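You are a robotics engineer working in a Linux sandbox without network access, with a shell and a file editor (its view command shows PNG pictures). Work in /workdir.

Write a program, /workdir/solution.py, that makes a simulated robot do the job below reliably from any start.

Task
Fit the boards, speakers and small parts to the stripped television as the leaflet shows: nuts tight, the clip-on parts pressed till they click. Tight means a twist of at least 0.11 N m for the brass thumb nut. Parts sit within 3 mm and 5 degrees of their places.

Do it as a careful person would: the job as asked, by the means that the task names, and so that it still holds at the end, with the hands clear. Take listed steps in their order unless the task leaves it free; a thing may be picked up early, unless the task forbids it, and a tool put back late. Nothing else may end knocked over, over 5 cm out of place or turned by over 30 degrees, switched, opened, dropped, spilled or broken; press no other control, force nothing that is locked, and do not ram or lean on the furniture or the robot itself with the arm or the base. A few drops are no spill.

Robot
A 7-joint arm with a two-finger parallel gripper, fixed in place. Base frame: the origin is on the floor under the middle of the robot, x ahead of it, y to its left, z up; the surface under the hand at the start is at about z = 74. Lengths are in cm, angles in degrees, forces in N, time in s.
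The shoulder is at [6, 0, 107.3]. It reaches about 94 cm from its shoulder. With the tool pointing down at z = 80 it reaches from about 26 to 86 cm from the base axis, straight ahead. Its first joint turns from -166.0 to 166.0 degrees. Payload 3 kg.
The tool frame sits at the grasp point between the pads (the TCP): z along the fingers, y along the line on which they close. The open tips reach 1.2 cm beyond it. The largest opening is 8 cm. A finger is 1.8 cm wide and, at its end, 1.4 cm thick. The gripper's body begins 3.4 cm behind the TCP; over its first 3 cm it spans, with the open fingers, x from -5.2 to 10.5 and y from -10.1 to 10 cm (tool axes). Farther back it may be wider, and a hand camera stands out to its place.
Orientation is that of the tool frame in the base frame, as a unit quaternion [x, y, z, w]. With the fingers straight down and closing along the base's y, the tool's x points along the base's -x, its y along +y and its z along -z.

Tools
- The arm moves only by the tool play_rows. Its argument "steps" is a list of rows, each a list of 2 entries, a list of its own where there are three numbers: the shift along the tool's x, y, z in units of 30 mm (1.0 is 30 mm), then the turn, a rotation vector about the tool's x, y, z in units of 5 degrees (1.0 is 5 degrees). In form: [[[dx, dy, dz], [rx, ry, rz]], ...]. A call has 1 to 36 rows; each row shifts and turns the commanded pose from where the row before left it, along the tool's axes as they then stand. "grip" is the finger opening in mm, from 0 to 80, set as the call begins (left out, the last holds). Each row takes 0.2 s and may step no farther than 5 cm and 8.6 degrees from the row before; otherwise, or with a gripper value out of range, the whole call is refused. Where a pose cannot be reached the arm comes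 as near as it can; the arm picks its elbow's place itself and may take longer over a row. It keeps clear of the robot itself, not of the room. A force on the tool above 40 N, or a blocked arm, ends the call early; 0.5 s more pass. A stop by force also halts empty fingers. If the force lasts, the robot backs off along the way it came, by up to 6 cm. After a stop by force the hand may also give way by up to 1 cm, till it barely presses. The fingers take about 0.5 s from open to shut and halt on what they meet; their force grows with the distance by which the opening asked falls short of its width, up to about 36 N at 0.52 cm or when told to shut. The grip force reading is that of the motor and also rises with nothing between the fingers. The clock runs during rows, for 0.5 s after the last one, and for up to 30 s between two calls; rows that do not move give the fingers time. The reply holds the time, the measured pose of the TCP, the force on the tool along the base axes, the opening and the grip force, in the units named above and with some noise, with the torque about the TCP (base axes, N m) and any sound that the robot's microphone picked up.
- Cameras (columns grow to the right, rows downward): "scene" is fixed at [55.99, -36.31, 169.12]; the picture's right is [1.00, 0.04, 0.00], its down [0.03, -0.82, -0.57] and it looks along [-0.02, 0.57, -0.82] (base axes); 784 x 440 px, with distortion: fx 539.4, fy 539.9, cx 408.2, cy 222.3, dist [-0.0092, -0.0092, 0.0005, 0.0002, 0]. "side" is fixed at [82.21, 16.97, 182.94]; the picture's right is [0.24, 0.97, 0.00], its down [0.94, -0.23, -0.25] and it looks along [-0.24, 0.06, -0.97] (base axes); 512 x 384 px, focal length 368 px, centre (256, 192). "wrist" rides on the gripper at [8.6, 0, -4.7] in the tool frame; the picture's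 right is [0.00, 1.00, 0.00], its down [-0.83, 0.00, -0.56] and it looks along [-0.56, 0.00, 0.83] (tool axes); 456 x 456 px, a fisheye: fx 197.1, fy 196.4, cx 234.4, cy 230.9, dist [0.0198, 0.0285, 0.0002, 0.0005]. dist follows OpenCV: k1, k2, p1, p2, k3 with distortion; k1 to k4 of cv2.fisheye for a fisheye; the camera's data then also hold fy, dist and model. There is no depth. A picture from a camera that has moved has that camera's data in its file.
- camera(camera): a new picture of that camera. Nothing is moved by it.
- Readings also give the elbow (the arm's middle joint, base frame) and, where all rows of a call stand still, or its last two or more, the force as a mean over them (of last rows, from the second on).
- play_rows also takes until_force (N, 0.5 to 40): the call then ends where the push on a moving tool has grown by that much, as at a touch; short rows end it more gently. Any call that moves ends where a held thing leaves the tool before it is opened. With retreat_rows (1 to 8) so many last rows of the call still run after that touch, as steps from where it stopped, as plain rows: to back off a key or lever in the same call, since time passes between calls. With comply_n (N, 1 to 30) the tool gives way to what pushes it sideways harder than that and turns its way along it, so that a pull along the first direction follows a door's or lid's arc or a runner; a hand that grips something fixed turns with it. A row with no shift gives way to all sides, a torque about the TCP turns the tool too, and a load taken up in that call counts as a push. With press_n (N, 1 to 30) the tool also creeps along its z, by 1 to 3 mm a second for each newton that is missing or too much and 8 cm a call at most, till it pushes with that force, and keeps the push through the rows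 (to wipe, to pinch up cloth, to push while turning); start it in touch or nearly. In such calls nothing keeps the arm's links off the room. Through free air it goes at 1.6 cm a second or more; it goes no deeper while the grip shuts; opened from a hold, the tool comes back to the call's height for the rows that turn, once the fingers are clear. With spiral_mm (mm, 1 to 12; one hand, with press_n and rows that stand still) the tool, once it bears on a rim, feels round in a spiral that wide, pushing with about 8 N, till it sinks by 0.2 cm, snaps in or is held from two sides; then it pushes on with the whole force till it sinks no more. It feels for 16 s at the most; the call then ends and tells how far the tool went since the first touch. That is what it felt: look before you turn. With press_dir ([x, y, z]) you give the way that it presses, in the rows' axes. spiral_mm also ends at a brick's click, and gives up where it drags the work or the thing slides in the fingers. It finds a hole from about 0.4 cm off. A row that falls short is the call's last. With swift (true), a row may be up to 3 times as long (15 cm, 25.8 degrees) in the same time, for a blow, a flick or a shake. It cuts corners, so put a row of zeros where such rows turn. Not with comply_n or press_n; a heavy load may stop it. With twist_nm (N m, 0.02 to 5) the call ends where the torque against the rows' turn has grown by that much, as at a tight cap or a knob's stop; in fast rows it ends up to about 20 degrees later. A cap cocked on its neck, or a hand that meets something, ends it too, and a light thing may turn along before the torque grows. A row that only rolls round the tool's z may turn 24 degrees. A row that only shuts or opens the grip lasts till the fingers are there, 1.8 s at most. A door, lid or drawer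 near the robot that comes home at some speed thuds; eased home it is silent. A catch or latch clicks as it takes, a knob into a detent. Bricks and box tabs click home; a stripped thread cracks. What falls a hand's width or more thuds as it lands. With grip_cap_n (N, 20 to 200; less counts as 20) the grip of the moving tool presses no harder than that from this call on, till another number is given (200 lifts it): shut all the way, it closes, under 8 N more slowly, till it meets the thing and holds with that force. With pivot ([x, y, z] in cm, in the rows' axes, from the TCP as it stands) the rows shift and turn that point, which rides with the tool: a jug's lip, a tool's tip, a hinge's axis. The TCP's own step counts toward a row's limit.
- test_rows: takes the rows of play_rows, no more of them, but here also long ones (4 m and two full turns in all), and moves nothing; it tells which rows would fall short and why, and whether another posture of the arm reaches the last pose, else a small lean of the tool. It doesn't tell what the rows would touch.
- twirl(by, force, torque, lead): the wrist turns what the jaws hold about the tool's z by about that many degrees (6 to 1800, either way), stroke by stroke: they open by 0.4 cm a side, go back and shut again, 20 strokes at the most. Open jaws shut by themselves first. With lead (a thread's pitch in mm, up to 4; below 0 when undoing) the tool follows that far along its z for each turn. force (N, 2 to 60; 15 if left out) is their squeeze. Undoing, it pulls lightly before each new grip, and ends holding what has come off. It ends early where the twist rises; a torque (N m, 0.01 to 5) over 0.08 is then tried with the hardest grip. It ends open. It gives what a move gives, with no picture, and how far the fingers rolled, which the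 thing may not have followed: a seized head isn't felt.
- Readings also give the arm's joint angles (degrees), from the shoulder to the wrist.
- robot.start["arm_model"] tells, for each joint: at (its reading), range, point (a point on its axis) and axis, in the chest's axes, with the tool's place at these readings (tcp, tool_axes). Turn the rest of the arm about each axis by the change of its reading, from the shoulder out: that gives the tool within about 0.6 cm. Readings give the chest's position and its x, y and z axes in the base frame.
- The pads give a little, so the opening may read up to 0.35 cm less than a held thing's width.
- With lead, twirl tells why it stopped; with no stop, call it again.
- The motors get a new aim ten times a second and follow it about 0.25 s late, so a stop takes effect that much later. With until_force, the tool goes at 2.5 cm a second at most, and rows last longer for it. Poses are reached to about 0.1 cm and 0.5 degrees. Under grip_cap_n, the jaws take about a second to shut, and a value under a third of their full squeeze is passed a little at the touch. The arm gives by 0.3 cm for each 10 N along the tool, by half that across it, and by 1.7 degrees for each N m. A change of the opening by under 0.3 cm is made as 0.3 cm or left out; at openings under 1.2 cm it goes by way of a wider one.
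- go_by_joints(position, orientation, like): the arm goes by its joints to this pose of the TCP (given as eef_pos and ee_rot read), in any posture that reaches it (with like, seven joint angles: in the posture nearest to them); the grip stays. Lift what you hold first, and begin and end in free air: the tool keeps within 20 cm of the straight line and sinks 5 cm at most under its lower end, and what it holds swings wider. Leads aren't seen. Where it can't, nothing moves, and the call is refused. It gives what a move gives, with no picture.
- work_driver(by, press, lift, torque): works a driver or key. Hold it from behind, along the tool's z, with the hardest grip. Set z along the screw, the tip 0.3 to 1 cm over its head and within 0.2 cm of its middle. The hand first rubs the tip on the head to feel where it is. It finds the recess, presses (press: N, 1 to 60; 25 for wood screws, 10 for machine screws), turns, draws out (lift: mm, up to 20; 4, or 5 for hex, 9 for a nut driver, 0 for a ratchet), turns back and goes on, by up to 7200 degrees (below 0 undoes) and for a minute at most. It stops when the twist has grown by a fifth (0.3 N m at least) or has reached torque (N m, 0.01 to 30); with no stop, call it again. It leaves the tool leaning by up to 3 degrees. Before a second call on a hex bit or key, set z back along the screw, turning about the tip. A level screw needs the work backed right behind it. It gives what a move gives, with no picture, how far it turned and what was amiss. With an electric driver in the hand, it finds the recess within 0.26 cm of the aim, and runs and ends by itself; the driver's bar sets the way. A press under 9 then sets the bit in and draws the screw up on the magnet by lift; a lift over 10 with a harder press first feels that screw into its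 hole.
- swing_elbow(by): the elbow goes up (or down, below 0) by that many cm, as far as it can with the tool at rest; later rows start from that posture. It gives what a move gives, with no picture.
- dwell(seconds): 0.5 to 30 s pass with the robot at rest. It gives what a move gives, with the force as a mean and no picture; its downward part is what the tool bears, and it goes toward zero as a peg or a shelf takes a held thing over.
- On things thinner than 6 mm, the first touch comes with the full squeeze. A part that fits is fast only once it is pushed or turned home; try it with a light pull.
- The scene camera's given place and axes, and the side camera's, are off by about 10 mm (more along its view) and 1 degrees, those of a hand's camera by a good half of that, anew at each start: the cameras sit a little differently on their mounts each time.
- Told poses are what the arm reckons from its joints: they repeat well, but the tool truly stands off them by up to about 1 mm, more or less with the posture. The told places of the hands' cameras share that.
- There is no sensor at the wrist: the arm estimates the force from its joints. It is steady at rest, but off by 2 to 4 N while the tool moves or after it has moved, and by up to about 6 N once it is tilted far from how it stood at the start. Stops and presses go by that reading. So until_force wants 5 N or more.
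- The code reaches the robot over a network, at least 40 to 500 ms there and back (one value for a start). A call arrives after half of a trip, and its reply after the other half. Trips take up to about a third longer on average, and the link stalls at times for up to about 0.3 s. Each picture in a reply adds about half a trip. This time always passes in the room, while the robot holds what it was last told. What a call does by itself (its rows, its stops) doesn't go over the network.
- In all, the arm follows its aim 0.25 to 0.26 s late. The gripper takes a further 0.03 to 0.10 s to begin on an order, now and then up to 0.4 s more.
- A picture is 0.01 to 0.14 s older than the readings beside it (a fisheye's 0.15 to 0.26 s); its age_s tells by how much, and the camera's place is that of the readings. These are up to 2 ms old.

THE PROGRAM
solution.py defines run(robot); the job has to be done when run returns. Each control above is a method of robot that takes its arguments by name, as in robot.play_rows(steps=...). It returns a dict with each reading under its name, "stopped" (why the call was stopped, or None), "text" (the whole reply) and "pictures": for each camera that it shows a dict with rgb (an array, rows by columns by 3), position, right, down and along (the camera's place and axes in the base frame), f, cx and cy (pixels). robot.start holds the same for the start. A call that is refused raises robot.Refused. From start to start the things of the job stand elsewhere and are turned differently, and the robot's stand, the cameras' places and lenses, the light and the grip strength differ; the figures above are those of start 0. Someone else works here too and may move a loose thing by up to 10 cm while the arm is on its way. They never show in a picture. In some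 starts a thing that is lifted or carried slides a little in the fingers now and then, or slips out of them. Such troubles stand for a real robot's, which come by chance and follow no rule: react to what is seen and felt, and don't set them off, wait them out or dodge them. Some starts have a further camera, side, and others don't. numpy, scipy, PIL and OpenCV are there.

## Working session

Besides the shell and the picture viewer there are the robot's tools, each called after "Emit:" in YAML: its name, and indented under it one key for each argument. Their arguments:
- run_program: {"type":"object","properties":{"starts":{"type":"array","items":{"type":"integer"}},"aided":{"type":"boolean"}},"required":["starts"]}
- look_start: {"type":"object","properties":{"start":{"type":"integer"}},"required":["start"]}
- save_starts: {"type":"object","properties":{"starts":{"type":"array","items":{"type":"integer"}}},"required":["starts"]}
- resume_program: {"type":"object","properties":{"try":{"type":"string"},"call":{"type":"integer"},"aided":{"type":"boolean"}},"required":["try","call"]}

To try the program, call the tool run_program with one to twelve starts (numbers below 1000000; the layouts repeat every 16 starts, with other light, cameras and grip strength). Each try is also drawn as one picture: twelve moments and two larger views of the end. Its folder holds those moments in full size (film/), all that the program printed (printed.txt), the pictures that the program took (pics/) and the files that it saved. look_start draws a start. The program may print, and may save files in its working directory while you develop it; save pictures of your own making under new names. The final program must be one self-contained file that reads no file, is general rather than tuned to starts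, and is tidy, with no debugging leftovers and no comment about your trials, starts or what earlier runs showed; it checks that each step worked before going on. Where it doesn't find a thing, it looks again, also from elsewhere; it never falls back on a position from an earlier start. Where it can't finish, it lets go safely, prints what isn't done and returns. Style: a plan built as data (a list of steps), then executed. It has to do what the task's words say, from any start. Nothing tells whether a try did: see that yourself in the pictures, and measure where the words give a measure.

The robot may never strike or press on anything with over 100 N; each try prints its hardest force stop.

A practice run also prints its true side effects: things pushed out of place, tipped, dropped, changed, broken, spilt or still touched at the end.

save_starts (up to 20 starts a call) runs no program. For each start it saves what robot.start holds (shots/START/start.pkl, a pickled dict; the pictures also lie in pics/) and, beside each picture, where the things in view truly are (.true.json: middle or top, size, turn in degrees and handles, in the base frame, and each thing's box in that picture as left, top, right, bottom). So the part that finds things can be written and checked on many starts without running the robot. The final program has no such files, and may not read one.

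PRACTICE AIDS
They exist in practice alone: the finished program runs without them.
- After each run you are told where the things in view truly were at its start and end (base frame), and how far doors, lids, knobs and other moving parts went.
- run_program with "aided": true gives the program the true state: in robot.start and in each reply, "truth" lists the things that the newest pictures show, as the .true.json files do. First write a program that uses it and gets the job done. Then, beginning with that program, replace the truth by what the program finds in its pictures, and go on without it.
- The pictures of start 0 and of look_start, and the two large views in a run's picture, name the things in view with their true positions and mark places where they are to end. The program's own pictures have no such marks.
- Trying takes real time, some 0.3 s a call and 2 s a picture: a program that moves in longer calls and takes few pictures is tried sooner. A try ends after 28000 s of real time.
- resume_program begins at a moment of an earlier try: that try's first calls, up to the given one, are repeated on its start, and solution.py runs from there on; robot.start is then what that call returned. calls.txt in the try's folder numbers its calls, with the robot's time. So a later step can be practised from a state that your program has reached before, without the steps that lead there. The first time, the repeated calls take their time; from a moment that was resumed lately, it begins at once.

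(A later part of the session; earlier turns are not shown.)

```bash
cd /workdir; cat dev/m6_eyes.py dev/m7_find.py dev/m8_fit.py
```

```text
# ---------------------------------------------------------------- getting about and looking

REST = 6   # still rows after which the arm is steady enough for a picture


class Scout:
    """Takes the hand about the bench, clear of what is on it, and finds things."""

    def __init__(self, robot):
        self.arm = Arm(robot)
        self.world = None
        self.held = self.in_hand = None

    @property
    def clutter(self):
        """The height up to which a part may stand where none is known."""
        return self.world.frame[2, 3] + MAT_TOP + 1.8

    def travel(self, goal, rest=REST, **options):
        """Go to a pose, high enough over everything on the way."""
        arm, frame = self.arm, self.world.frame
        relief = self.world.relief(self.held)
        points = bulk(max(arm.opening, options.get("grip", 0) / 10))
        if self.held:
            points = np.vstack([points, apply(self.in_hand, self.held.kind.skin)])

        def needs(*poses):
            """For the poses along a way, their heights and the heights that they need."""
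            way = [T for A, B in zip(poses, poses[1:]) for T in arm.between(A, B, 1.2, 7)]
            heights = np.array([T[2, 3] for T in way])
            return heights, heights + 1.2 - [relief.clearance(apply(T, points), self.clutter) for T in way]

        for _ in range(3):
            start = arm.tool
            front = [shifted(T, frame[:3, 1] * min(-4 - apply(inverse(frame), T[:3, 3])[1], 0)) for T in (start, goal)]
            heights, needed = needs(start, goal)
            way = [start, goal]
            if (needed > heights).any():
                height, detour = needed.max(), needs(start, *front, goal)[1].max()
                if detour < height - 4:
                    way, height = [start, *front, goal], detour
                way = [raised(T, max(height - T[2, 3], 0)) for T in way] + [goal]
            way = [T for before, T in zip([start] + way, way) if max(gap(before, T)) > 0.01] or [goal]
            pace = dict(step=4.5, degrees=8) if self.held else dict(step=9, degrees=20, swift=True)
            if arm.go(*way, eased=True, rest=rest, **pace, **options):
                return arm.lift_elbow()
            if arm.reply["stopped"]:
                break
        raise Trouble(f"the arm did not get where it was sent ({arm.reply['stopped'] or 'out of reach'})")

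    def vantage(self, spot, distance, earlier=(), slants=(45, 33)):
        """A tool pose from which the camera sees a spot, from as new a side as may be."""
        arm, relief, points = self.arm, self.world.relief(self.held), bulk(8)
        outward = heading(spot - arm.shoulder)
        choices = []
        for roll, slant, lean, more in itertools.product(range(90, 361, 30), (*slants, 15, 0, -12), (0, 20, -20), (0, 1.5, 3, 6)):
            axes = downward(outward + roll)
            side = turn(axes[:, 1], -slant) @ Z
            axes = turn(turn(Z, outward) @ Y, -lean) @ axes
            T = pose(spot + side * (distance + more) - axes @ CAMERA, axes)
            if angle(-side, axes @ (-0.56, 0, 0.83)) < 48:
                novelty = min([angle(side, view.eye - spot) for view in earlier] + [70])
                cost = abs(arm.split(T)[6] - arm.split(arm.tool)[6]) / 25 + abs(lean) / 2 + 3 * more - novelty
                choices.append((cost + 12 * (slant not in slants), len(choices), T))
        for _, _, T in sorted(choices):
            if relief.clearance(apply(T, points), self.clutter) > 1.2 and arm.linkage.strain(T) < 0.7:
                return T
        raise Trouble("there is no place to look from")

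    def look_round(self, spot, distance, count, views=(), slants=(45, 33)):
        """Views of a spot from several sides."""
        views = list(views)
        while len(views) < count:
            self.travel(self.vantage(spot, distance, views, slants), grip=80)
            views.append(self.arm.look())
        return views

    def find_chassis(self):
        """The rough pose of the chassis, looked for from the start's place and then round the robot."""
        arm = self.arm
        views = [arm.look()]
        outward = heading(arm.tool[:3, 3] - arm.shoulder)
        for aside in (-35, -70, -105, 35, None):
            score, frame = spot_chassis(views)
            if score > 0.6:
                return frame
            if aside is not None:
                place = arm.shoulder * (1, 1, 0) + turn(Z, outward + aside) @ (45, 0, 108)
                arm.go(pose(place, downward(outward + aside + 180)), rest=REST)
                views.append(arm.look())
        raise Trouble("the television is nowhere to be seen")

    def look_over(self, frame, u, v, height, yaw=0, tilt=(0, 0, 0)):
        """A view from over a point of the chassis's plane toward its back, if the arm gets there."""
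        axes = downward(yaw - 90)
        T = frame @ pose((u, v, height) - axes @ CAMERA, axes @ Rotation.from_rotvec(tilt, degrees=True).as_matrix())
        if self.arm.linkage.strain(T) > 1.5:
            return []
        self.travel(T, grip=80)
        return [self.arm.look()]

    def get_bearings(self):
        """Find the chassis, feel its height and calibrate the camera on it; gives the views that this took."""
        arm = self.arm
        frame = self.find_chassis()
        self.world = World(frame)
        views = self.look_over(frame, 0, -18, 32)
        frame = spot_chassis(views)[1] if views else frame
        self.world = World(frame)
        views += self.look_over(frame, -19, -18, 22) + self.look_over(frame, 0, -18, 22) + self.look_over(frame, 19, -18, 22)
        self.world.find_leaflet(views)
        for place in CALIBRATION_PLACES:
            views += self.look_over(frame, *place)
        over = frame @ pose((11.5, -6.5, TIP + 1.5), downward(-90))
        self.travel(raised(over, 3), rest=0, grip=0)
        arm.go(over, rest=3)
        touched = not arm.go(raised(over, -4), step=0.15, until_force=6)
        frame = raised(frame, arm.tool[2, 3] - TIP - frame[2, 3])
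        arm.go(raised(over, 3))
        arm.mount, frame, misfit = calibrate(views, frame)
        if not touched or misfit > 0.6:
            raise Trouble("the camera could not be calibrated on the chassis")
        self.world = World(frame)
        self.world.find_leaflet(views[:4])
        return views[:4]

    def survey(self, whole=False):
        """Views of the two ends of the bench, or of all of it."""
        frame, views = self.world.frame, []
        for u in (-19, 0, 19) if whole else ():
            views += self.look_over(frame, u, -18, 22)
        for side in (1, -1):
            views += self.look_over(frame, 38 * side, -18, 22)
            views += self.look_round(apply(frame, (36 * side, 7, 0)), 23, 1, slants=(15, 0))
        return views


# the camera's place over the chassis, and the turn and tilt of the tool
CALIBRATION_PLACES = [(0, -4, 20, -80), (0, -12, 20, 0, (25, 0, 0)), (0, -12, 20, 0, (-25, 0, 0)),
                      (0, -8, 20, 0, (0, 25, 0)), (0, -4, 20, 80), (-11, -7, 12), (11, -7, 12)]
# ---------------------------------------------------------------- keeping track of the parts

class Finder(Scout):
    """Knows where the loose parts lie, and looks for them again when they are not there."""

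    def __init__(self, robot):
        super().__init__(robot)
        self.views = []   # the latest close views

    def take_stock(self, kinds, views):
        """Enter a part for each of a list of kinds, where the views suggest that it lies."""
        world = self.world
        for kind in sorted(dict.fromkeys(kinds), key=lambda kind: -kind.solid.radius):
            count = kinds.count(kind)
            seen = [s.T for s in world.search(kind, views, count + 6) if self.within_reach(s.centre)]
            world.parts += [Part(kind, T) for T in (seen + [None] * count)[:count]]

    def within_reach(self, spot):
        return np.linalg.norm((spot - self.arm.shoulder)[:2]) < 95

    def look_at(self, part, count=3, views=()):
        return self.look_round(part.centre, 9.5 + 1.1 * part.kind.solid.radius, count, views)

    def inspect(self, part):
        """Look closely where a part is thought to be; whether it is there. Its pose is then exact."""
        self.views = []
        for count in (3, 4, 5):
            self.views = self.look_at(part, count, self.views)
            best, score, margin = self.world.identify(part, self.views)
            log("identify", part.kind.name, f"{score:.2f}/{best.share:.2f}/{margin:.2f}", err(part.kind, best.T))  #dev
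            if score < 0.35 or best.share < 0.15:
                return False
            part.T = best.T
            if margin > 0.05 and score > 0.45 and best.share > 0.22:
                break
        return score > 0.45 and best.share > 0.22

    def leads(self, part):
        """Poses at which a part may be, from ever wider searches."""
        world, kind = self.world, part.kind
        if part.T is not None:
            last = part.centre
            yield part.T
            wider = self.views + self.look_round(last, 22, 2, slants=(33, 15))
            yield from [s.T for s in world.search(kind, wider, 6, [part], last, 14) if s.share > 0.1][:2]
        views = self.survey(whole=True)
        yield from [s.T for s in world.search(kind, views, 10, [part]) if self.within_reach(s.centre)][:4]

    def locate(self, part):
        """Find a part and its exact pose."""
        for T in self.leads(part):
            part.T = T
            if self.inspect(part):
                return self.refine_neighbours(part)
        part.T = None
        raise Trouble(f"the {part.kind.name} is nowhere to be found")

    def refine_neighbours(self, part):
        """Use the close views of a part for the poses of the loose parts round it."""
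        for other in self.world.parts:
            if other is not part and other.T is not None and not other.fitted:
                if other.kind.solid.distance(apply(inverse(other.T), [part.centre]))[0] < part.kind.solid.radius + 4.5:
                    best, score, _ = self.world.identify(other, self.views)
                    if score > 0.45 and best.share > 0.15:
                        other.T = best.T
# ---------------------------------------------------------------- taking and fitting parts

STANDOFF = 3   # from here the hand comes at a part along its fingers
TOUCH = 6      # the least force that tells of a touch


class Fitter(Finder):
    """Takes parts, turns them upright where need be, and fits them."""

    def creep(self, goal, way):
        """Come to a pose along a way in short moves, each of which steers out what the joints' friction has left."""
        return all(self.arm.go(shifted(goal, -way * left)) for left in (0.6, 0.3, 0))

    def pick(self, part, way):
        """Take a part with the grip of a way; False if it was not as expected, with the hand empty and clear."""
        arm, world, solid, grip = self.arm, self.world, part.kind.solid, way.grip
        self.travel(way.start @ grip.G @ pose(-STANDOFF * Z), grip=round(10 * grip.opening, 1))
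        seen = fit([arm.look()], solid, way.start, world.scene(part), np.array([0.05, 0.05, 0.03, 0.3, 0.3, 1]),
                   about=pose(part.centre))
        log("pick", desc(way), f"share {seen.share:.2f} moved", (apply(seen.T, solid.centre) - part.centre).round(2))  #dev
        if seen.share < 0.15:
            return False
        goal, back = seen.T @ grip.G, arm.tool
        for left in (1.8, 0.7, 0):
            if not arm.go(goal @ pose(-left * Z), step=0.3, until_force=TOUCH + 2):
                log("blocked", gap(arm.tool, goal)[0], arm.force)  #dev
                if gap(arm.tool, goal)[0] > 0.25:
                    arm.go(back)
                    return False
        arm.grip(0)
        log("shut", arm.opening, "for", round(grip.pinch.width, 2), six(inverse(goal) @ arm.tool), arm.reply["finger_force"])  #dev
        if not -0.45 < arm.opening - grip.pinch.width < 0.15:
            arm.grip(grip.opening)
            arm.go(back)
            return False
        off = inverse(arm.tool) @ goal
        self.held, self.in_hand = part, pose(off[:3, 3] * (1, 0, 1)) @ inverse(grip.G)
        if not arm.go(raised(arm.tool, 2.5), step=0.7):
            raise Trouble(f"the {part.kind.name} did not come up")
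        return True

    def hover(self, step, goal):
        """Bring the held part over its goal and look; gives the tool's pose for the goal, and the free way down."""
        arm, world, part = self.arm, self.world, self.held
        lift = 1.3 - min(world.relief(part).clearance(apply(goal, part.kind.skin)), 0)
        self.travel(raised(goal, lift) @ inverse(self.in_hand))
        view, before = arm.look(), world.chassis
        scene = world.scene(part)
        held = fit([view], part.kind.solid, arm.tool @ self.in_hand, scene, np.array([0.03, 0.05, 0.04, 0.5, 1.5, 0.5]),
                   about=arm.tool)
        wide = fit([view], part.kind.solid, arm.tool @ self.in_hand, scene, np.array([0.15, 0.05, 0.4, 0.5, 8, 0.5]), (10, 5, 2, 2), about=arm.tool)  #dev
        log("hover", f"held {held.share:.2f}", six(inverse(arm.tool) @ held.T @ inverse(self.in_hand)), f"wide {wide.share:.2f}", six(inverse(arm.tool) @ wide.T @ inverse(self.in_hand))[[0, 2, 4]], err(part.kind, held.T))  #dev
        if wide.share > 1.3 * held.share: held = wide  #dev
        part.T = held.T
        world.follow_chassis([view])
        self.in_hand = inverse(arm.tool) @ held.T
        return world.chassis @ inverse(before) @ goal @ inverse(self.in_hand), lift - 1.3

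    def let_go(self, grip):
        """Open the fingers and draw them back."""
        arm, part = self.arm, self.held
        part.T, self.held = arm.tool @ self.in_hand, None
        arm.grip(grip.opening)
        log("open", arm.force, arm.sounds)  #dev
        arm.go(arm.tool @ pose(-STANDOFF * Z), step=0.8)

    def set_down(self, way):
        """Put the held part down on the mat."""
        arm = self.arm
        goal = way.goal @ inverse(self.in_hand)
        self.travel(raised(goal, 1.3), rest=2)
        arm.go(raised(goal, -0.5), step=0.15, until_force=TOUCH)
        log("set down", round(arm.tool[2, 3] - goal[2, 3], 2), arm.force)  #dev
        self.let_go(way.grip)

    def seat(self, step, way):
        """Put the held part in its place and make it fast."""
        arm, part = self.arm, self.held
        goal, rise = self.hover(step, way.goal)
        arm.sounds.clear()
        self.creep(raised(goal, rise + 0.3), -Z)
        log("over", (arm.tool[:3, 3] - goal[:3, 3]).round(2), round(rise, 2))  #dev
        arm.go(raised(goal, -0.3), step=0.12, until_force=TOUCH)
        log("down", (arm.tool[:3, 3] - goal[:3, 3]).round(2), said(arm))  #dev
        if step.kind is NUT:
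            return self.screw(step, goal, way)
        if arm.tool[2, 3] - goal[2, 3] > 0.2:
            arm.press(9, spiral_mm=3)
            log("spiral", (arm.tool[:3, 3] - goal[:3, 3]).round(2), said(arm))  #dev
        for force in step.forces:
            if "snap" not in arm.sounds:
                arm.press(force)
                log("press", force, (arm.tool[:3, 3] - goal[:3, 3]).round(2), said(arm))  #dev
        arm.play([STILL] * 2)  #dev
        log("rest", (arm.tool[:3, 3] - goal[:3, 3]).round(2), said(arm))  #dev
        self.let_go(way.grip)
        if len(step.forces) > 1 and (arm.sounds or ["none"])[-1] != "snap":
            self.thumb(part)

    def thumb(self, part):
        """Press a part home with the shut fingers."""
        arm, solid = self.arm, part.kind.solid
        top = pose(apply(part.T, Z * solid.top(np.zeros(3))) + TIP * Z, downward(heading(arm.tool[:3, 0])))
        arm.go(raised(top, 2))
        arm.grip(0)
        self.creep(raised(top, 0.4), -Z)
        arm.go(raised(top, -1), step=0.12, until_force=TOUCH)
        for force in (12, 20, 28, 34):
            arm.press(force)
            log("thumb", force, (arm.tool[:3, 3] - top[:3, 3]).round(2), said(arm))  #dev
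            if arm.sounds[-1:] == ["snap"]:
                break
        arm.go(raised(arm.tool, STANDOFF), step=0.8)

    def check(self, part, seat):
        views = self.look_round(apply(seat, part.kind.solid.centre), 9.5 + 1.1 * part.kind.solid.radius, 2)
        part.fitted = True
        before = self.world.chassis
        self.world.follow_chassis(views)
        seat = self.world.chassis @ inverse(before) @ seat
        seen = fit(views, part.kind.solid, seat, self.world.scene(part), np.array([0.2] * 3 + [4] * 3), (6, 3, 2))
        log("check", f"{seen.share:.2f}", six(inverse(seat) @ min(part.kind.twins(seen.T), key=lambda T: gap(T, seat)[1])), err(part.kind, seen.T), self.arm.sounds)  #dev
        part.T = seen.T

    def carry_out(self, step):
        world, seat = self.world, self.world.chassis @ pose(step.place)
        loose = [p for p in world.parts if p.kind is step.kind and not p.fitted]
        part = min(loose, key=lambda p: math.inf if p.T is None else angle(p.T[:3, 2], Z) + np.linalg.norm(p.centre - seat[:3, 3]) / 10)
        for _ in range(6):
            self.locate(part)
            planner = Planner(world, self.arm.linkage, part)
            direct = planner.to_seat(seat, 25)
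            way = direct or planner.to_bench(seat[:3, 3])
            if way is None:
                raise Trouble(f"there is no way to take the {part.kind.name}")
            try:
                if self.pick(part, way):
                    if direct:
                        self.seat(step, way)
                        return self.check(part, world.chassis @ pose(step.place))
                    self.set_down(way)
            except Trouble as trouble:
                log("trouble", trouble, self.arm.opening)  #dev
                if self.arm.opening > 0.2 or not self.held:
                    raise
                part.T, self.held = raised(self.arm.tool @ self.in_hand, -2.5), None
        raise Trouble(f"the {part.kind.name} could not be fitted")


# ---------------------------------------------------------------- the plan

Step = collections.namedtuple("Step", "kind place forces")
PLAN = (
    [Step(SPACER, (x, y, 0), ()) for x, y in STUDS]
    + [Step(MAIN_BOARD, (10, 1.4, 1.2), (8,))]
    + [Step(NUT, (x, y, 1.36), ()) for x, y in STUDS]
    + [Step(SOCKET_PLATE, (18.6, 1.4, 0), (10, 15, 20, 25, 30)), Step(HEAT_SINK, (9.2, 2.2, 1.47), (10, 15, 20, 25, 30)),
       Step(INLET, (-17, -5.5, 0), (10, 15, 20, 25, 30)), Step(SUPPLY_BOARD, (-12.8, 2.2, 0.92), (10, 15, 20, 25, 30)),
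       Step(TIMING_BOARD, (-2, 5.2, 0.4), (10, 15)), Step(SHIELD, (-2, 5.2, 0), (10, 15, 20, 25, 30)),
       Step(SPEAKER, (-12, -10.4, 0), (10, 15, 20, 25, 30)), Step(SPEAKER, (12, -10.4, 0), (10, 15, 20, 25, 30)),
       Step(SADDLE, (-7, -5.8, 0), (10, 15, 20, 25, 30)), Step(SADDLE, (-0.5, -4, 0), (10, 15, 20, 25, 30)),
       Step(KEY_BLOCK, (0, -10.6, 0), (10, 15, 20, 25, 30))])
```

```bash
cd /workdir; cat dev/e12.py dev/x_rec.py dev/lg.py dev/rp.py dev/t.py dev/build.py
```

```text
import os
def screw(self,step,goal,way):
    arm=self.arm; k=sum(p.fitted and p.kind is NUT for p in self.world.parts); stud=(goal@self.in_hand)[:3,3]
    def show(n,look=False):
        y=''
        if look:
            arm.look(); t=min([t for t in REC.truth if 'nut' in t['name']] or [dict(centre=[0,0,0],yaw=0)],key=lambda t:np.linalg.norm(stud-t['centre'])); y=(t['centre'][2],t['yaw'])
        log(n,(arm.tool[:3,3]-stud).round(2),'q7',arm.reply['joint angles'][6],'hd',round(heading(arm.tool[:3,0])),'Mz',arm.reply['moment'][2],said(arm),y)
    def back(height):
        arm.grip(2.25); arm.roll(-190-arm.reply['joint angles'][6])
        arm.go(pose(stud+height*Z,downward(heading(arm.tool[:3,0])))); show('back')
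    show('start',True)
    arm.roll(100-arm.reply['joint angles'][6],pace=12,press_n=6); show('first',True)
    for n in range(11):
        back(2.0)
        arm.grip(1.38 if k==1 else 0)
        free=arm.roll(100-arm.reply['joint angles'][6],sink=.08,**({} if k==2 else dict(twist_nm=.1 if k==3 else .15))); show('stroke',n==0 or n>5)
        if not free and n>4: break
    back(2.0); arm.grip(0); show('shut',True)
    for tw in (.1,.15,.2):
        arm.roll(30,pace=1.5,twist_nm=tw); show(f'slow{tw}',True)
    arm.grip(2.25); show('open')
    if k==0: arm.read(arm.robot.twirl(by=30,lead=.7,torque=.16)); show('twirl',True)
    self.let_go(way.grip)
Fitter.screw=screw
def run(robot):
    R=Recorder(robot); S=R.S=Fitter(R); print(os.getcwd())
    which=range(9) if robot.start['eef_pos'][1]<30 or robot.start['arm_model'] is None else range(9,20)
    x=[t for t in robot.start['truth'] if 'main board' in t['name']]
    nuts=not x or x[0]['centre'][1]<0 or abs(x[0]['centre'][0]-87.8)<.3
    which=[0,1,2,3,4,5,6,7,8,10] if nuts else [0,1,9,11,12,13,14,15,16,17,18,19]
    V=S.get_bearings()+S.survey(); S.take_stock([s.kind for s in PLAN],V)
    for i in which:
        step=PLAN[i]; R.tag=i; log('==',i,step.kind.name,round(time.time()-R.t0))
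        try: S.carry_out(step)
        except Exception as e:
            log('FAIL',repr(e) if isinstance(e,Trouble) else traceback.format_exc())
            if S.held: S.held=None; S.arm.grip(8)
            S.arm.go(raised(S.arm.tool,5))
        R.save()
    S.look_over(S.world.frame,0,-12,22); R.save(); print(R.times,round(time.time()-R.t0))
import pickle, time, traceback, re
np.set_printoptions(precision=2,suppress=True,linewidth=200)
REC=None
class Recorder:
    "development only: keeps picture data and truth"
    def __init__(s,robot):
        global REC; REC=s
        s.r=robot; s.start=robot.start; s.Refused=robot.Refused; s.pics=[]; s.truth=[]; s.tag=''; s.last=robot.start; s.times={}; s.n=0; s.t0=time.time(); s.states=[]; s.S=None; s.replies=[]
    def __getattr__(s,name):
        f=getattr(s.r,name)
        def call(**kw):
            t=time.time(); s.n+=1; d=f(**kw); a=s.times.setdefault(name,[0,0]); a[0]+=1; a[1]+=time.time()-t
            if isinstance(d,str): return d
            if 'eef_pos' in d: s.last=d; s.replies.append((s.n,name,{k:v for k,v in kw.items() if k!='steps'},len(kw.get('steps',())),d['text']))
            if name=='camera':
                p={k:v for k,v in d['pictures'][kw['camera']].items() if k!='rgb'}; s.truth=d.get('truth') or []; S=s.S
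                st=S and S.world and dict(parts=[(q.kind.name,q.T,q.fitted) for q in S.world.parts],frame=S.world.chassis,held=S.held and S.world.parts.index(S.held),in_hand=S.in_hand)
                s.pics.append(dict(n=s.n,tag=s.tag,pic=p,pos=s.last['eef_pos'],rot=s.last['ee_rot'],w=s.last['gripper_width'],t=s.last['t'],truth=d.get('truth'),state=st))
            return d
        return call
    def save(s):
        S=s.S; W=S.world
        pickle.dump(dict(pics=s.pics,replies=s.replies,TV=W.frame,mount=S.arm.mount,leaf=W.fixed[2][1],parts=[(q.kind.name,q.T,q.fitted) for q in W.parts]),open('log.pkl','wb'))
def log(*a):
    with open('dev.txt','a') as f: print(f"{REC.n:4d} {REC.last['t']:5.0f}",*a,file=f)
def six(D): return np.r_[D[:3,3].round(2),Rotation.from_matrix(D[:3,:3]).as_rotvec(degrees=True).round(1)]
def said(arm):
    r=arm.reply; std={'stopped','text','t','eef_pos','ee_rot','contact_force','moment','gripper_width','finger_force','joint angles','elbow','chest position','chest axes','pictures','truth'}
    return f"F{arm.force.round(0)} w{arm.opening} {r['stopped'] or ''} {({k:v for k,v in r.items() if k not in std} or '')}"
def desc(way):
    g=way.grip; A=way.start@g.G
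    return f"ax{'XYZ'[g.pinch.axis.argmax()]} o{g.opening:.1f} G{g.G[:3,3].round(1)} sl{angle(g.G[:3,2],-Z):.0f} tilt{angle(A[:3,2],-Z):.0f} c{way.cost:.2f}"
def err(kind,T):
    c=apply(T,kind.solid.centre); key={'thumb nut':'nut','cable saddle':'saddle','key block':'key','socket plate':'plate'}.get(kind.name,kind.name)
    tr=[t for t in REC.truth if key in t['name']]
    if not tr: return f"t{angle(T[:3,2],Z):.0f}"
    t=min(tr,key=lambda t:np.linalg.norm(c-t['centre'])); return f"t{angle(T[:3,2],Z):.0f}/{t['tilt']} e{(c-t['centre']).round(1)}"
"lg.py run [from step [to step]] : compact dev log"
import sys,re,glob
for d in sorted(glob.glob('/workdir/runs/'+sys.argv[1])):
    s=open(d+'/dev.txt').read()
    s=re.sub(r'\n(eef_pos|ee_rot|contact_force|mean force|moment|gripper_width|finger_force|joint angles|elbow|chest \w+):.*','',s)
    s=re.sub(r'\n(fingers rolled|strokes|stopped|sound\w*)',r' \1',s)
    s=re.sub(r'"joints allow[^\]]*\],? ?','',s); s=re.sub(r"'stopped in row \d+': (\"[^\"]*\"|'[^']*'),? ?",'',s); s=re.sub(r"'mean force': \[[^\]]*\],? ?",'',s)
    s=s.replace(": the force on the tool changed by as much as was asked; the commanded pose now lies on the row's line, as far along as the tool got",'').replace('stopped in row','stop').replace('{}','').replace('the twist at the wrist rose to the torque asked for','TORQUE')
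    s=s.replace(': it sank and bears again, or is held from two sides; the commanded pose is now the measured one',' SANK').replace("'the tool went since the first touch':",'went').replace("{'spiral_mm': 3}",'sp'); s=re.sub(r"'stops so far': '[^']*',? ?",'',s).replace('{}','')
    s=re.sub(r': the (twist|torque)[^{(\n]*',' TW ',s)
    s=re.sub(r' +',' ',s).replace('[ ','[').replace(' ]',']').replace('-0. ','0 ').replace('0. ','0 ').replace(' 0.',' .').replace('-0.','-.').replace('[0.','[.')
    a=int(sys.argv[2]) if len(sys.argv)>2 else 0; b=int(sys.argv[3]) if len(sys.argv)>3 else 99; k=-1; pat=sys.argv[4] if len(sys.argv)>4 else ''
    print('#',d.split('/')[-1])
    for l in s.splitlines():
        m=re.match(r' ?\d+ \d+ == (\d+)',l)
        if m: k=int(m[1])
        if a<=k<=b and (m or re.search(pat,l)): print(l.strip()[:300])
"rp.py run from to : compact replies"
import pickle,re,sys
D=pickle.load(open(f'/workdir/runs/{sys.argv[1]}/log.pkl','rb'))
for a in sys.argv[2:]:
    lo,hi=(list(map(int,a.split('-')))*2)[:2]
    for n,name,kw,k,t in D['replies']:
        if lo<=n<=hi:
            g=lambda key:(re.search('^'+key+r'[^:]*: (.*)',t,re.M) or [0,''])[1]
            print(n,name[:5],k,{a:b for a,b in kw.items() if a!='press_dir'},g('eef_pos'),'F',g('contact_force'),'M',g('moment'),'w',g('gripper_width'),g('finger_force'),g('stopped')[:60],g('heard'),('q'+g('joint angles')) if '-q' in sys.argv[0:1] or 'limit' in t else '')
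    print()
import sys,glob,pickle,time
src=''.join(open(f).read() for f in sorted(glob.glob('/workdir/dev/m[0-9]*_*.py')))
exec(compile(src,'/workdir/v/all.py','exec')); open('/workdir/v/all.py','w').write(src)
from PIL import Image
np.set_printoptions(precision=3,suppress=True,linewidth=170)
def gam(I,g=.6): return (255*(np.clip(I,0,255)/255.)**g).astype(np.uint8)
def grid(I,n,fn='/workdir/v/a.png'):
    I=list(I)
    while len(I)%n: I.append(np.zeros_like(I[0]))
    Image.fromarray(np.vstack([np.hstack(I[i:i+n]) for i in range(0,len(I),n)])).save(fn)
def load(path,mount=None):
    D=pickle.load(open(path,'rb')); V=[]
    for p in D['pics']:
        v=View(p['pic'],pose(p['pos'],Rotation.from_quat(p['rot']).as_matrix()),p['w'],np.zeros(9) if mount is None else mount); v.tag=p['tag']; v.truth=p['truth']; v.t=p['t']; V.append(v)
    return D,V
def survey(s): return load(f'/workdir/runs/00{7 if s<8 else 8}_start{s}/log.pkl')
def truths(V):
    return list({(t['name'],tuple(t['centre'])):t for v in V for t in v.truth or []}.values())
def ortho(v,T,x0,x1,y0,y1,step):
    return cv2.remap(v.rgb,v.project(plane_grid(T,x0,x1,y0,y1,step)).astype(np.float32),None,cv2.INTER_CUBIC)[::-1].copy()
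def load_old(path,mount=np.zeros(9)):
    V=[]
    for l in pickle.load(open(path,'rb')):
        v=View(l['pic'],pose(l['p'],l['R']),l['w'],mount); v.tag=l['tag']; V.append(v)
    return V
def rule(img,x0,y1,step,every=1):
    "draws a cm grid on an ortho picture"
    img=img.copy(); h,w=img.shape[:2]; ov=img.copy()
    for x in np.arange(math.ceil(x0),x0+w*step,every):
        c=int(round((x-x0)/step)); ov[:,c:c+1]=(0,255,255); cv2.putText(img,f'{x:g}',(c+2,12),0,.42,(255,255,0),1)
    for y in np.arange(math.floor(y1),y1-h*step,-every):
        r=int(round((y1-y)/step))-1; ov[r:r+1]=(0,255,255); cv2.putText(img,f'{y:g}',(2,r-2),0,.42,(255,255,0),1)
    return cv2.addWeighted(img,.8,ov,.2,0)
def crop(v,P,half,n=300):
    z=unit(P-v.eye); x=np.cross(z,Z); x=unit(x) if np.linalg.norm(x)>.25 else unit(-v.T[:3,0]-z*(-v.T[:3,0]@z)); y=np.cross(z,x)
    g=np.linspace(-half,half,n); Q=P+g[None,:,None]*x+g[:,None,None]*y
    img=gam(cv2.remap(v.rgb,v.project(Q).astype(np.float32),None,cv2.INTER_CUBIC)); d=np.linalg.norm(P-v.eye)
    def to(W):
        r=W-v.eye; k=d/(r@z); return np.stack([(r@x)*k,(r@y)*k],-1)/half*(n-1)/2+(n-1)/2
    return img,to
def overlay(v,solid,T,P=None,half=None,n=300,others=(),col=(255,0,255)):
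    P=apply(T,(solid.low+solid.high)/2) if P is None else P
    half=half or np.linalg.norm(solid.high-solid.low)/2*1.05
    img,to=crop(v,P,half,n); m=Marks(v,solid,T,list(others),2,spacing=1.5)
    for q in to(apply(T,m.points)): cv2.circle(img,(int(q[0]*16),int(q[1]*16)),9,col,-1,cv2.LINE_AA,4)
    return img
def fit_dims(solid,items,reach=2.0,tol=.5,sig=.15):
    "items: (view,T,others). refits the ends of each piece"
    n=len(solid.pieces); H=np.zeros((n,6,6)); Ms=[]
    for v,T,o in items:
        m=Marks(v,solid,T,o,reach)
        if not len(m.points): continue
        W=apply(T,m.points); G=np.stack([((v.project(W+.001*T[:3,a])-v.project(W))*m.across).sum(1)/.001 for a in range(3)],1)
        t=(m.points-solid.mid[m.piece])/solid.half[m.piece]
        Ms.append((m.piece,np.hstack([G,G*t]),m.errors(T),m.weight))
    pc,J,e,w=(np.concatenate(a) for a in zip(*Ms)); out=[]
    for k,p in enumerate(solid.pieces):
        s=pc==k; B=np.eye(6)
        if p[2]>=0:
            a,b=[i+3 for i in range(3) if i!=p[2]]; B[b,a]=1; B=np.delete(B,b,1)
        Jk=J[s]@B; x=np.zeros(B.shape[1])
        for _ in range(8):
            r=e[s]+Jk@x; ww=w[s]/(1+(r/tol)**2)**2
            x=x-np.linalg.solve(Jk.T@(Jk*ww[:,None])+np.eye(len(x))/sig**2,Jk.T@(ww*r)+x/sig**2)
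        x=B@x; mid=solid.mid[k]+x[:3]; half=np.maximum(solid.half[k]+x[3:],.005)
        out.append((p[0],np.array([mid-half,mid+half]),p[2]))
    return Solid(out)
def dump(solid):
    for k,p in enumerate(solid.pieces):
        m,h=solid.mid[k],solid.half[k]
        print(f"{k:2d} {p[0]:8s}{'BOX' if p[2]<0 else 'cyl'} c({m[0]:.2f},{m[1]:.2f}) s({2*h[0]:.2f},{2*h[1]:.2f}) z({m[2]-h[2]:.2f},{m[2]+h[2]:.2f})")
def calib_dev(V,solid,T,mount,reaches=(10,6,3,2),intr=1):
    sp=np.array([.6,.6,.6,.012,.012,.012,.004*intr+1e-6,1.5*intr+1e-4,1.5*intr+1e-4, 2,2,.5,.002,.002,.05]); x=np.r_[mount,np.zeros(6)]
    for reach in reaches:
        for v in V: v.correct(x[:9])
        M=[Marks(v,solid,T@twist(x[9:]),[],reach,spacing=3) for v in V]
        def err(x):
            for v in V: v.correct(x[:9])
            Tx=T@twist(x[9:]); return np.concatenate([m.errors(Tx) for m in M])
        w=np.concatenate([m.weight for m in M]); x,cov=adjust(err,w,x,sp,reach/3)
    e=err(x); return x[:9],T@twist(x[9:]),np.median(abs(e[w>.5]))
def joint_fit(make,P,sets,reach,tol,sig=.15,msig=None,psig=None,spacing=2.5,verbose=False):
    """make(P)->Solid; P dict of shape numbers; sets: dicts V,T,mount[,x0,others,z]. One linearisation."""
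    names=list(P); S=make(P); n=len(names)
    dS=[]
    for k in names:
        S2=make({**P,k:P[k]+.01}); dS.append(np.hstack([S2.mid-S.mid,S2.half-S.half])/.01)
    dS=np.array(dS).reshape(n,len(S.mid),6)
    msig=np.array([.6,.6,.6,.012,.012,.012,.004,1.5,1.5]) if msig is None else np.array(msig)
    psig=np.array([2,2,.5,.002,.002,.05]) if psig is None else np.array(psig)
    N=n+15*len(sets); Js=[];es=[];ws=[]
    for i,q in enumerate(sets):
        T=q['T']
        for v in q['V']:
            v.correct(q['mount']); m=Marks(v,S,T,q.get('others',[]),reach,spacing)
            if not len(m.points): continue
            W=apply(T,m.points); p0=v.project(W); e=m.errors(T)
            G=np.stack([((v.project(W+.001*T[:3,a])-p0)*m.across).sum(1)/.001 for a in range(3)],1)
            t=(m.points-S.mid[m.piece])/S.half[m.piece]
            J=np.zeros((len(e),n+15)); J[:,:n]=np.einsum('ik,nik->in',np.hstack([G,G*t]),dS[:,m.piece])
            J[:,n:n+3]=G; J[:,n+3:n+6]=np.cross(m.points,G)
            for a in range(9):
                d=np.eye(9)[a]*1e-4; v.correct(q['mount']+d); J[:,n+6+a]=(m.errors(T)-e)/1e-4
            v.correct(q['mount']); Js.append((i,J,e,m.weight))
    sp=np.concatenate([[sig.get(k,sig['*']) if isinstance(sig,dict) else sig for k in names]]+[np.r_[q.get('psig',psig),msig] for q in sets])
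    x0=np.concatenate([np.zeros(n)]+[np.r_[np.zeros(6),q['mount'] if msig[0]>.01 else np.zeros(9)] for q in sets]); x=np.zeros(N)
    for _ in range(7):
        H=np.diag(1/sp**2); g=(x+x0)/sp**2; R=[]
        for i,J,e,w in Js:
            ix=np.r_[:n,n+15*i:n+15*i+15]; r=e+J@x[ix]; ww=w/(1+(r/tol)**2)**2; R.append(r[w>.5])
            H[np.ix_(ix,ix)]+=J.T@(J*ww[:,None]); g[ix]+=J.T@(ww*r)
        x=x-np.linalg.solve(H,g)
    sd=np.sqrt(np.diag(np.linalg.inv(H)))
    for i,q in enumerate(sets):
        y=x[n+15*i:n+15*i+15]; q['T']=q['T']@twist(y[:6]); q['mount']=q['mount']+y[6:]
        for v in q['V']: v.correct(q['mount'])
    P={k:P[k]+x[j] for j,k in enumerate(names)}
    if verbose: print('med',round(np.median(abs(np.concatenate(R))),3),' '.join(f'{k}={P[k]:.2f}'+('?' if sd[j]>.03 else '') for j,k in enumerate(names)))
    return P
def close0():
    P,Q=pickle.load(open('/workdir/v/tv2.pkl','rb')); return load_old('/workdir/runs/006_start0/log.pkl',Q[0][1]),Q[0][0]@pose((0,.26,0)),Q[0][1]
def seeing(V,P,n=4,rmax=205):
    return sorted([v for v in V if np.linalg.norm(v.project(P)-v.c)<rmax and v.project(P)[1]<330],key=lambda v:np.linalg.norm(v.eye-P))[:n]
def calibrated(s):
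    TV,mount=pickle.load(open('/workdir/v/cal16.pkl','rb'))[s]; D,V=survey(s)
    for v in V: v.correct(mount)
    return TV,V
KN={'nylon spacer':SPACER,'brass thumb nut':NUT,'green main board':MAIN_BOARD,'blue timing board':TIMING_BOARD,'black heat sink':HEAT_SINK,'brown supply board':SUPPLY_BOARD,'tin shield':SHIELD,'small speaker':SPEAKER,'white mains inlet':INLET}
def kind_of(name): return KN.get(name) or (SADDLE if 'saddle' in name else KEY_BLOCK if 'key' in name else SOCKET_PLATE if 'plate' in name else None)
def colour_stats(items,fn=None):
    "items: (view,scene)"
    C={}
    for v,scene in items:
        e=Evidence(v,scene,SPACER); px=np.stack(np.meshgrid(np.arange(0,456,2),np.arange(0,456,2)),-1)
        d,s,n,th=cast_scene([(hand_in_view(v.opening),v.tool)]+scene,v.eye,v.rays(px.reshape(-1,2)+0.)); s=s.reshape(228,228); th=th.reshape(228,228); up=n[:,2].reshape(228,228)>.6
        ok=(cv2.erode(s.astype(np.float32),np.ones((3,3)))==cv2.dilate(s.astype(np.float32),np.ones((3,3))))&in_picture(v,px)&(d.reshape(228,228)<32)&(th>0)
        for k in np.unique(s[ok]):
            for t in np.unique(th[ok&(s==k)]):
                nm=next((q.name for q in ALLK if q.solid is scene[t-1][0]),'static')
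                for u in (0,1):
                    c=e.colours[::2,::2][ok&(s==k)&(up==u)&(th==t)]
                    if len(c): C.setdefault((STUFFS[k],nm,u),[]).append(c[np.random.permutation(len(c))[:300]])
    for k in sorted(C):
        c=np.concatenate(C[k])
        if len(c)<40: continue
        m=np.median(c,0); o=c-m; b=o.mean(1); h=np.sqrt(((o-b[:,None])**2).sum(1))
        print(f'{k[0]:9s}{k[1]:14s}{"up" if k[2] else "side":5s}',len(c),(np.exp(m)-10).round(0),'b 5/95 %.2f %.2f  h50 %.3f h90 %.3f'%(*np.percentile(b,[5,95]),*np.percentile(h,[50,90])))
ALLK=[MAIN_BOARD,SUPPLY_BOARD,TIMING_BOARD,SHIELD,SPEAKER,SOCKET_PLATE,HEAT_SINK,KEY_BLOCK,INLET,SADDLE,NUT,SPACER]
COUNT={SPEAKER:2,SADDLE:2,NUT:4,SPACER:4}
K={k.name:k for k in ALLK}
def inspected(path):
    D=pickle.load(open(path+'/log.pkl','rb')); D,V=load(path+'/log.pkl',D['mount']); W=World(D['TV']); W.fixed.append((LEAFLET.solid,D['leaf']))
    W.parts=[Part(K[n],T) for n,T in D['parts']]
    return W,V
def truth_of(V,kind,P):
    tr=[t for v in V[::-1] for t in v.truth or [] if kind_of(t['name']) is kind]
    return min(tr,key=lambda t:np.linalg.norm(np.array(t['centre'])-P)) if tr else None
def log(*a): pass
def err(*a): return ''
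class Run:
    "a recorded try: R.view(n) is the picture of call n, R.world(n) the program's world then"
    def __init__(s,name):
        s.path='/workdir/runs/'+name; s.D=pickle.load(open(s.path+'/log.pkl','rb')); s.P={p['n']:p for p in s.D['pics']}
        s.files=dict(zip(s.P,sorted(glob.glob(s.path+'/pics/*_wrist.png'),key=lambda f:int(f.split('/')[-1].split('_')[0]))[1:]))
    def view(s,n):
        n=max(k for k in s.P if k<=n); p=s.P[n]
        v=View(dict(p['pic'],rgb=np.array(Image.open(s.files[n]).convert('RGB'))),pose(p['pos'],Rotation.from_quat(p['rot']).as_matrix()),p['w'],s.D['mount']); v.truth=p['truth']; v.tag=p['tag']; v.state=p['state']; v.n=n; return v
    def world(s,n):
        st=s.P[max(k for k in s.P if k<=n)]['state']; W=World(st.get('frame',s.D['TV'])); W.fixed.append((LEAFLET.solid,s.D['leaf']))
        for name,T,f in st['parts']: W.parts.append(Part(K[name],T)); W.parts[-1].fitted=f
        return W
    def text(s,n): return [r for r in s.D['replies'] if r[0]==n][0]
"build.py [extra dev files...]: modules + extras -> solution.py"
import sys,glob
files=sorted(glob.glob('/workdir/dev/m[0-9]*_*.py')); dev=len(sys.argv)>1
if dev: files+=['/workdir/dev/x_rec.py']+['/workdir/dev/'+a for a in sys.argv[1:]]
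src='\n'.join(open(f).read().strip('\n')+'\n\n' for f in files).rstrip('\n')+'\n'
if not dev: src=''.join(l for l in src.splitlines(True) if not l.rstrip().endswith('#dev'))
compile(src,'solution.py','exec'); open('/workdir/solution.py','w').write(src); print(len(src.splitlines()),'lines')
```

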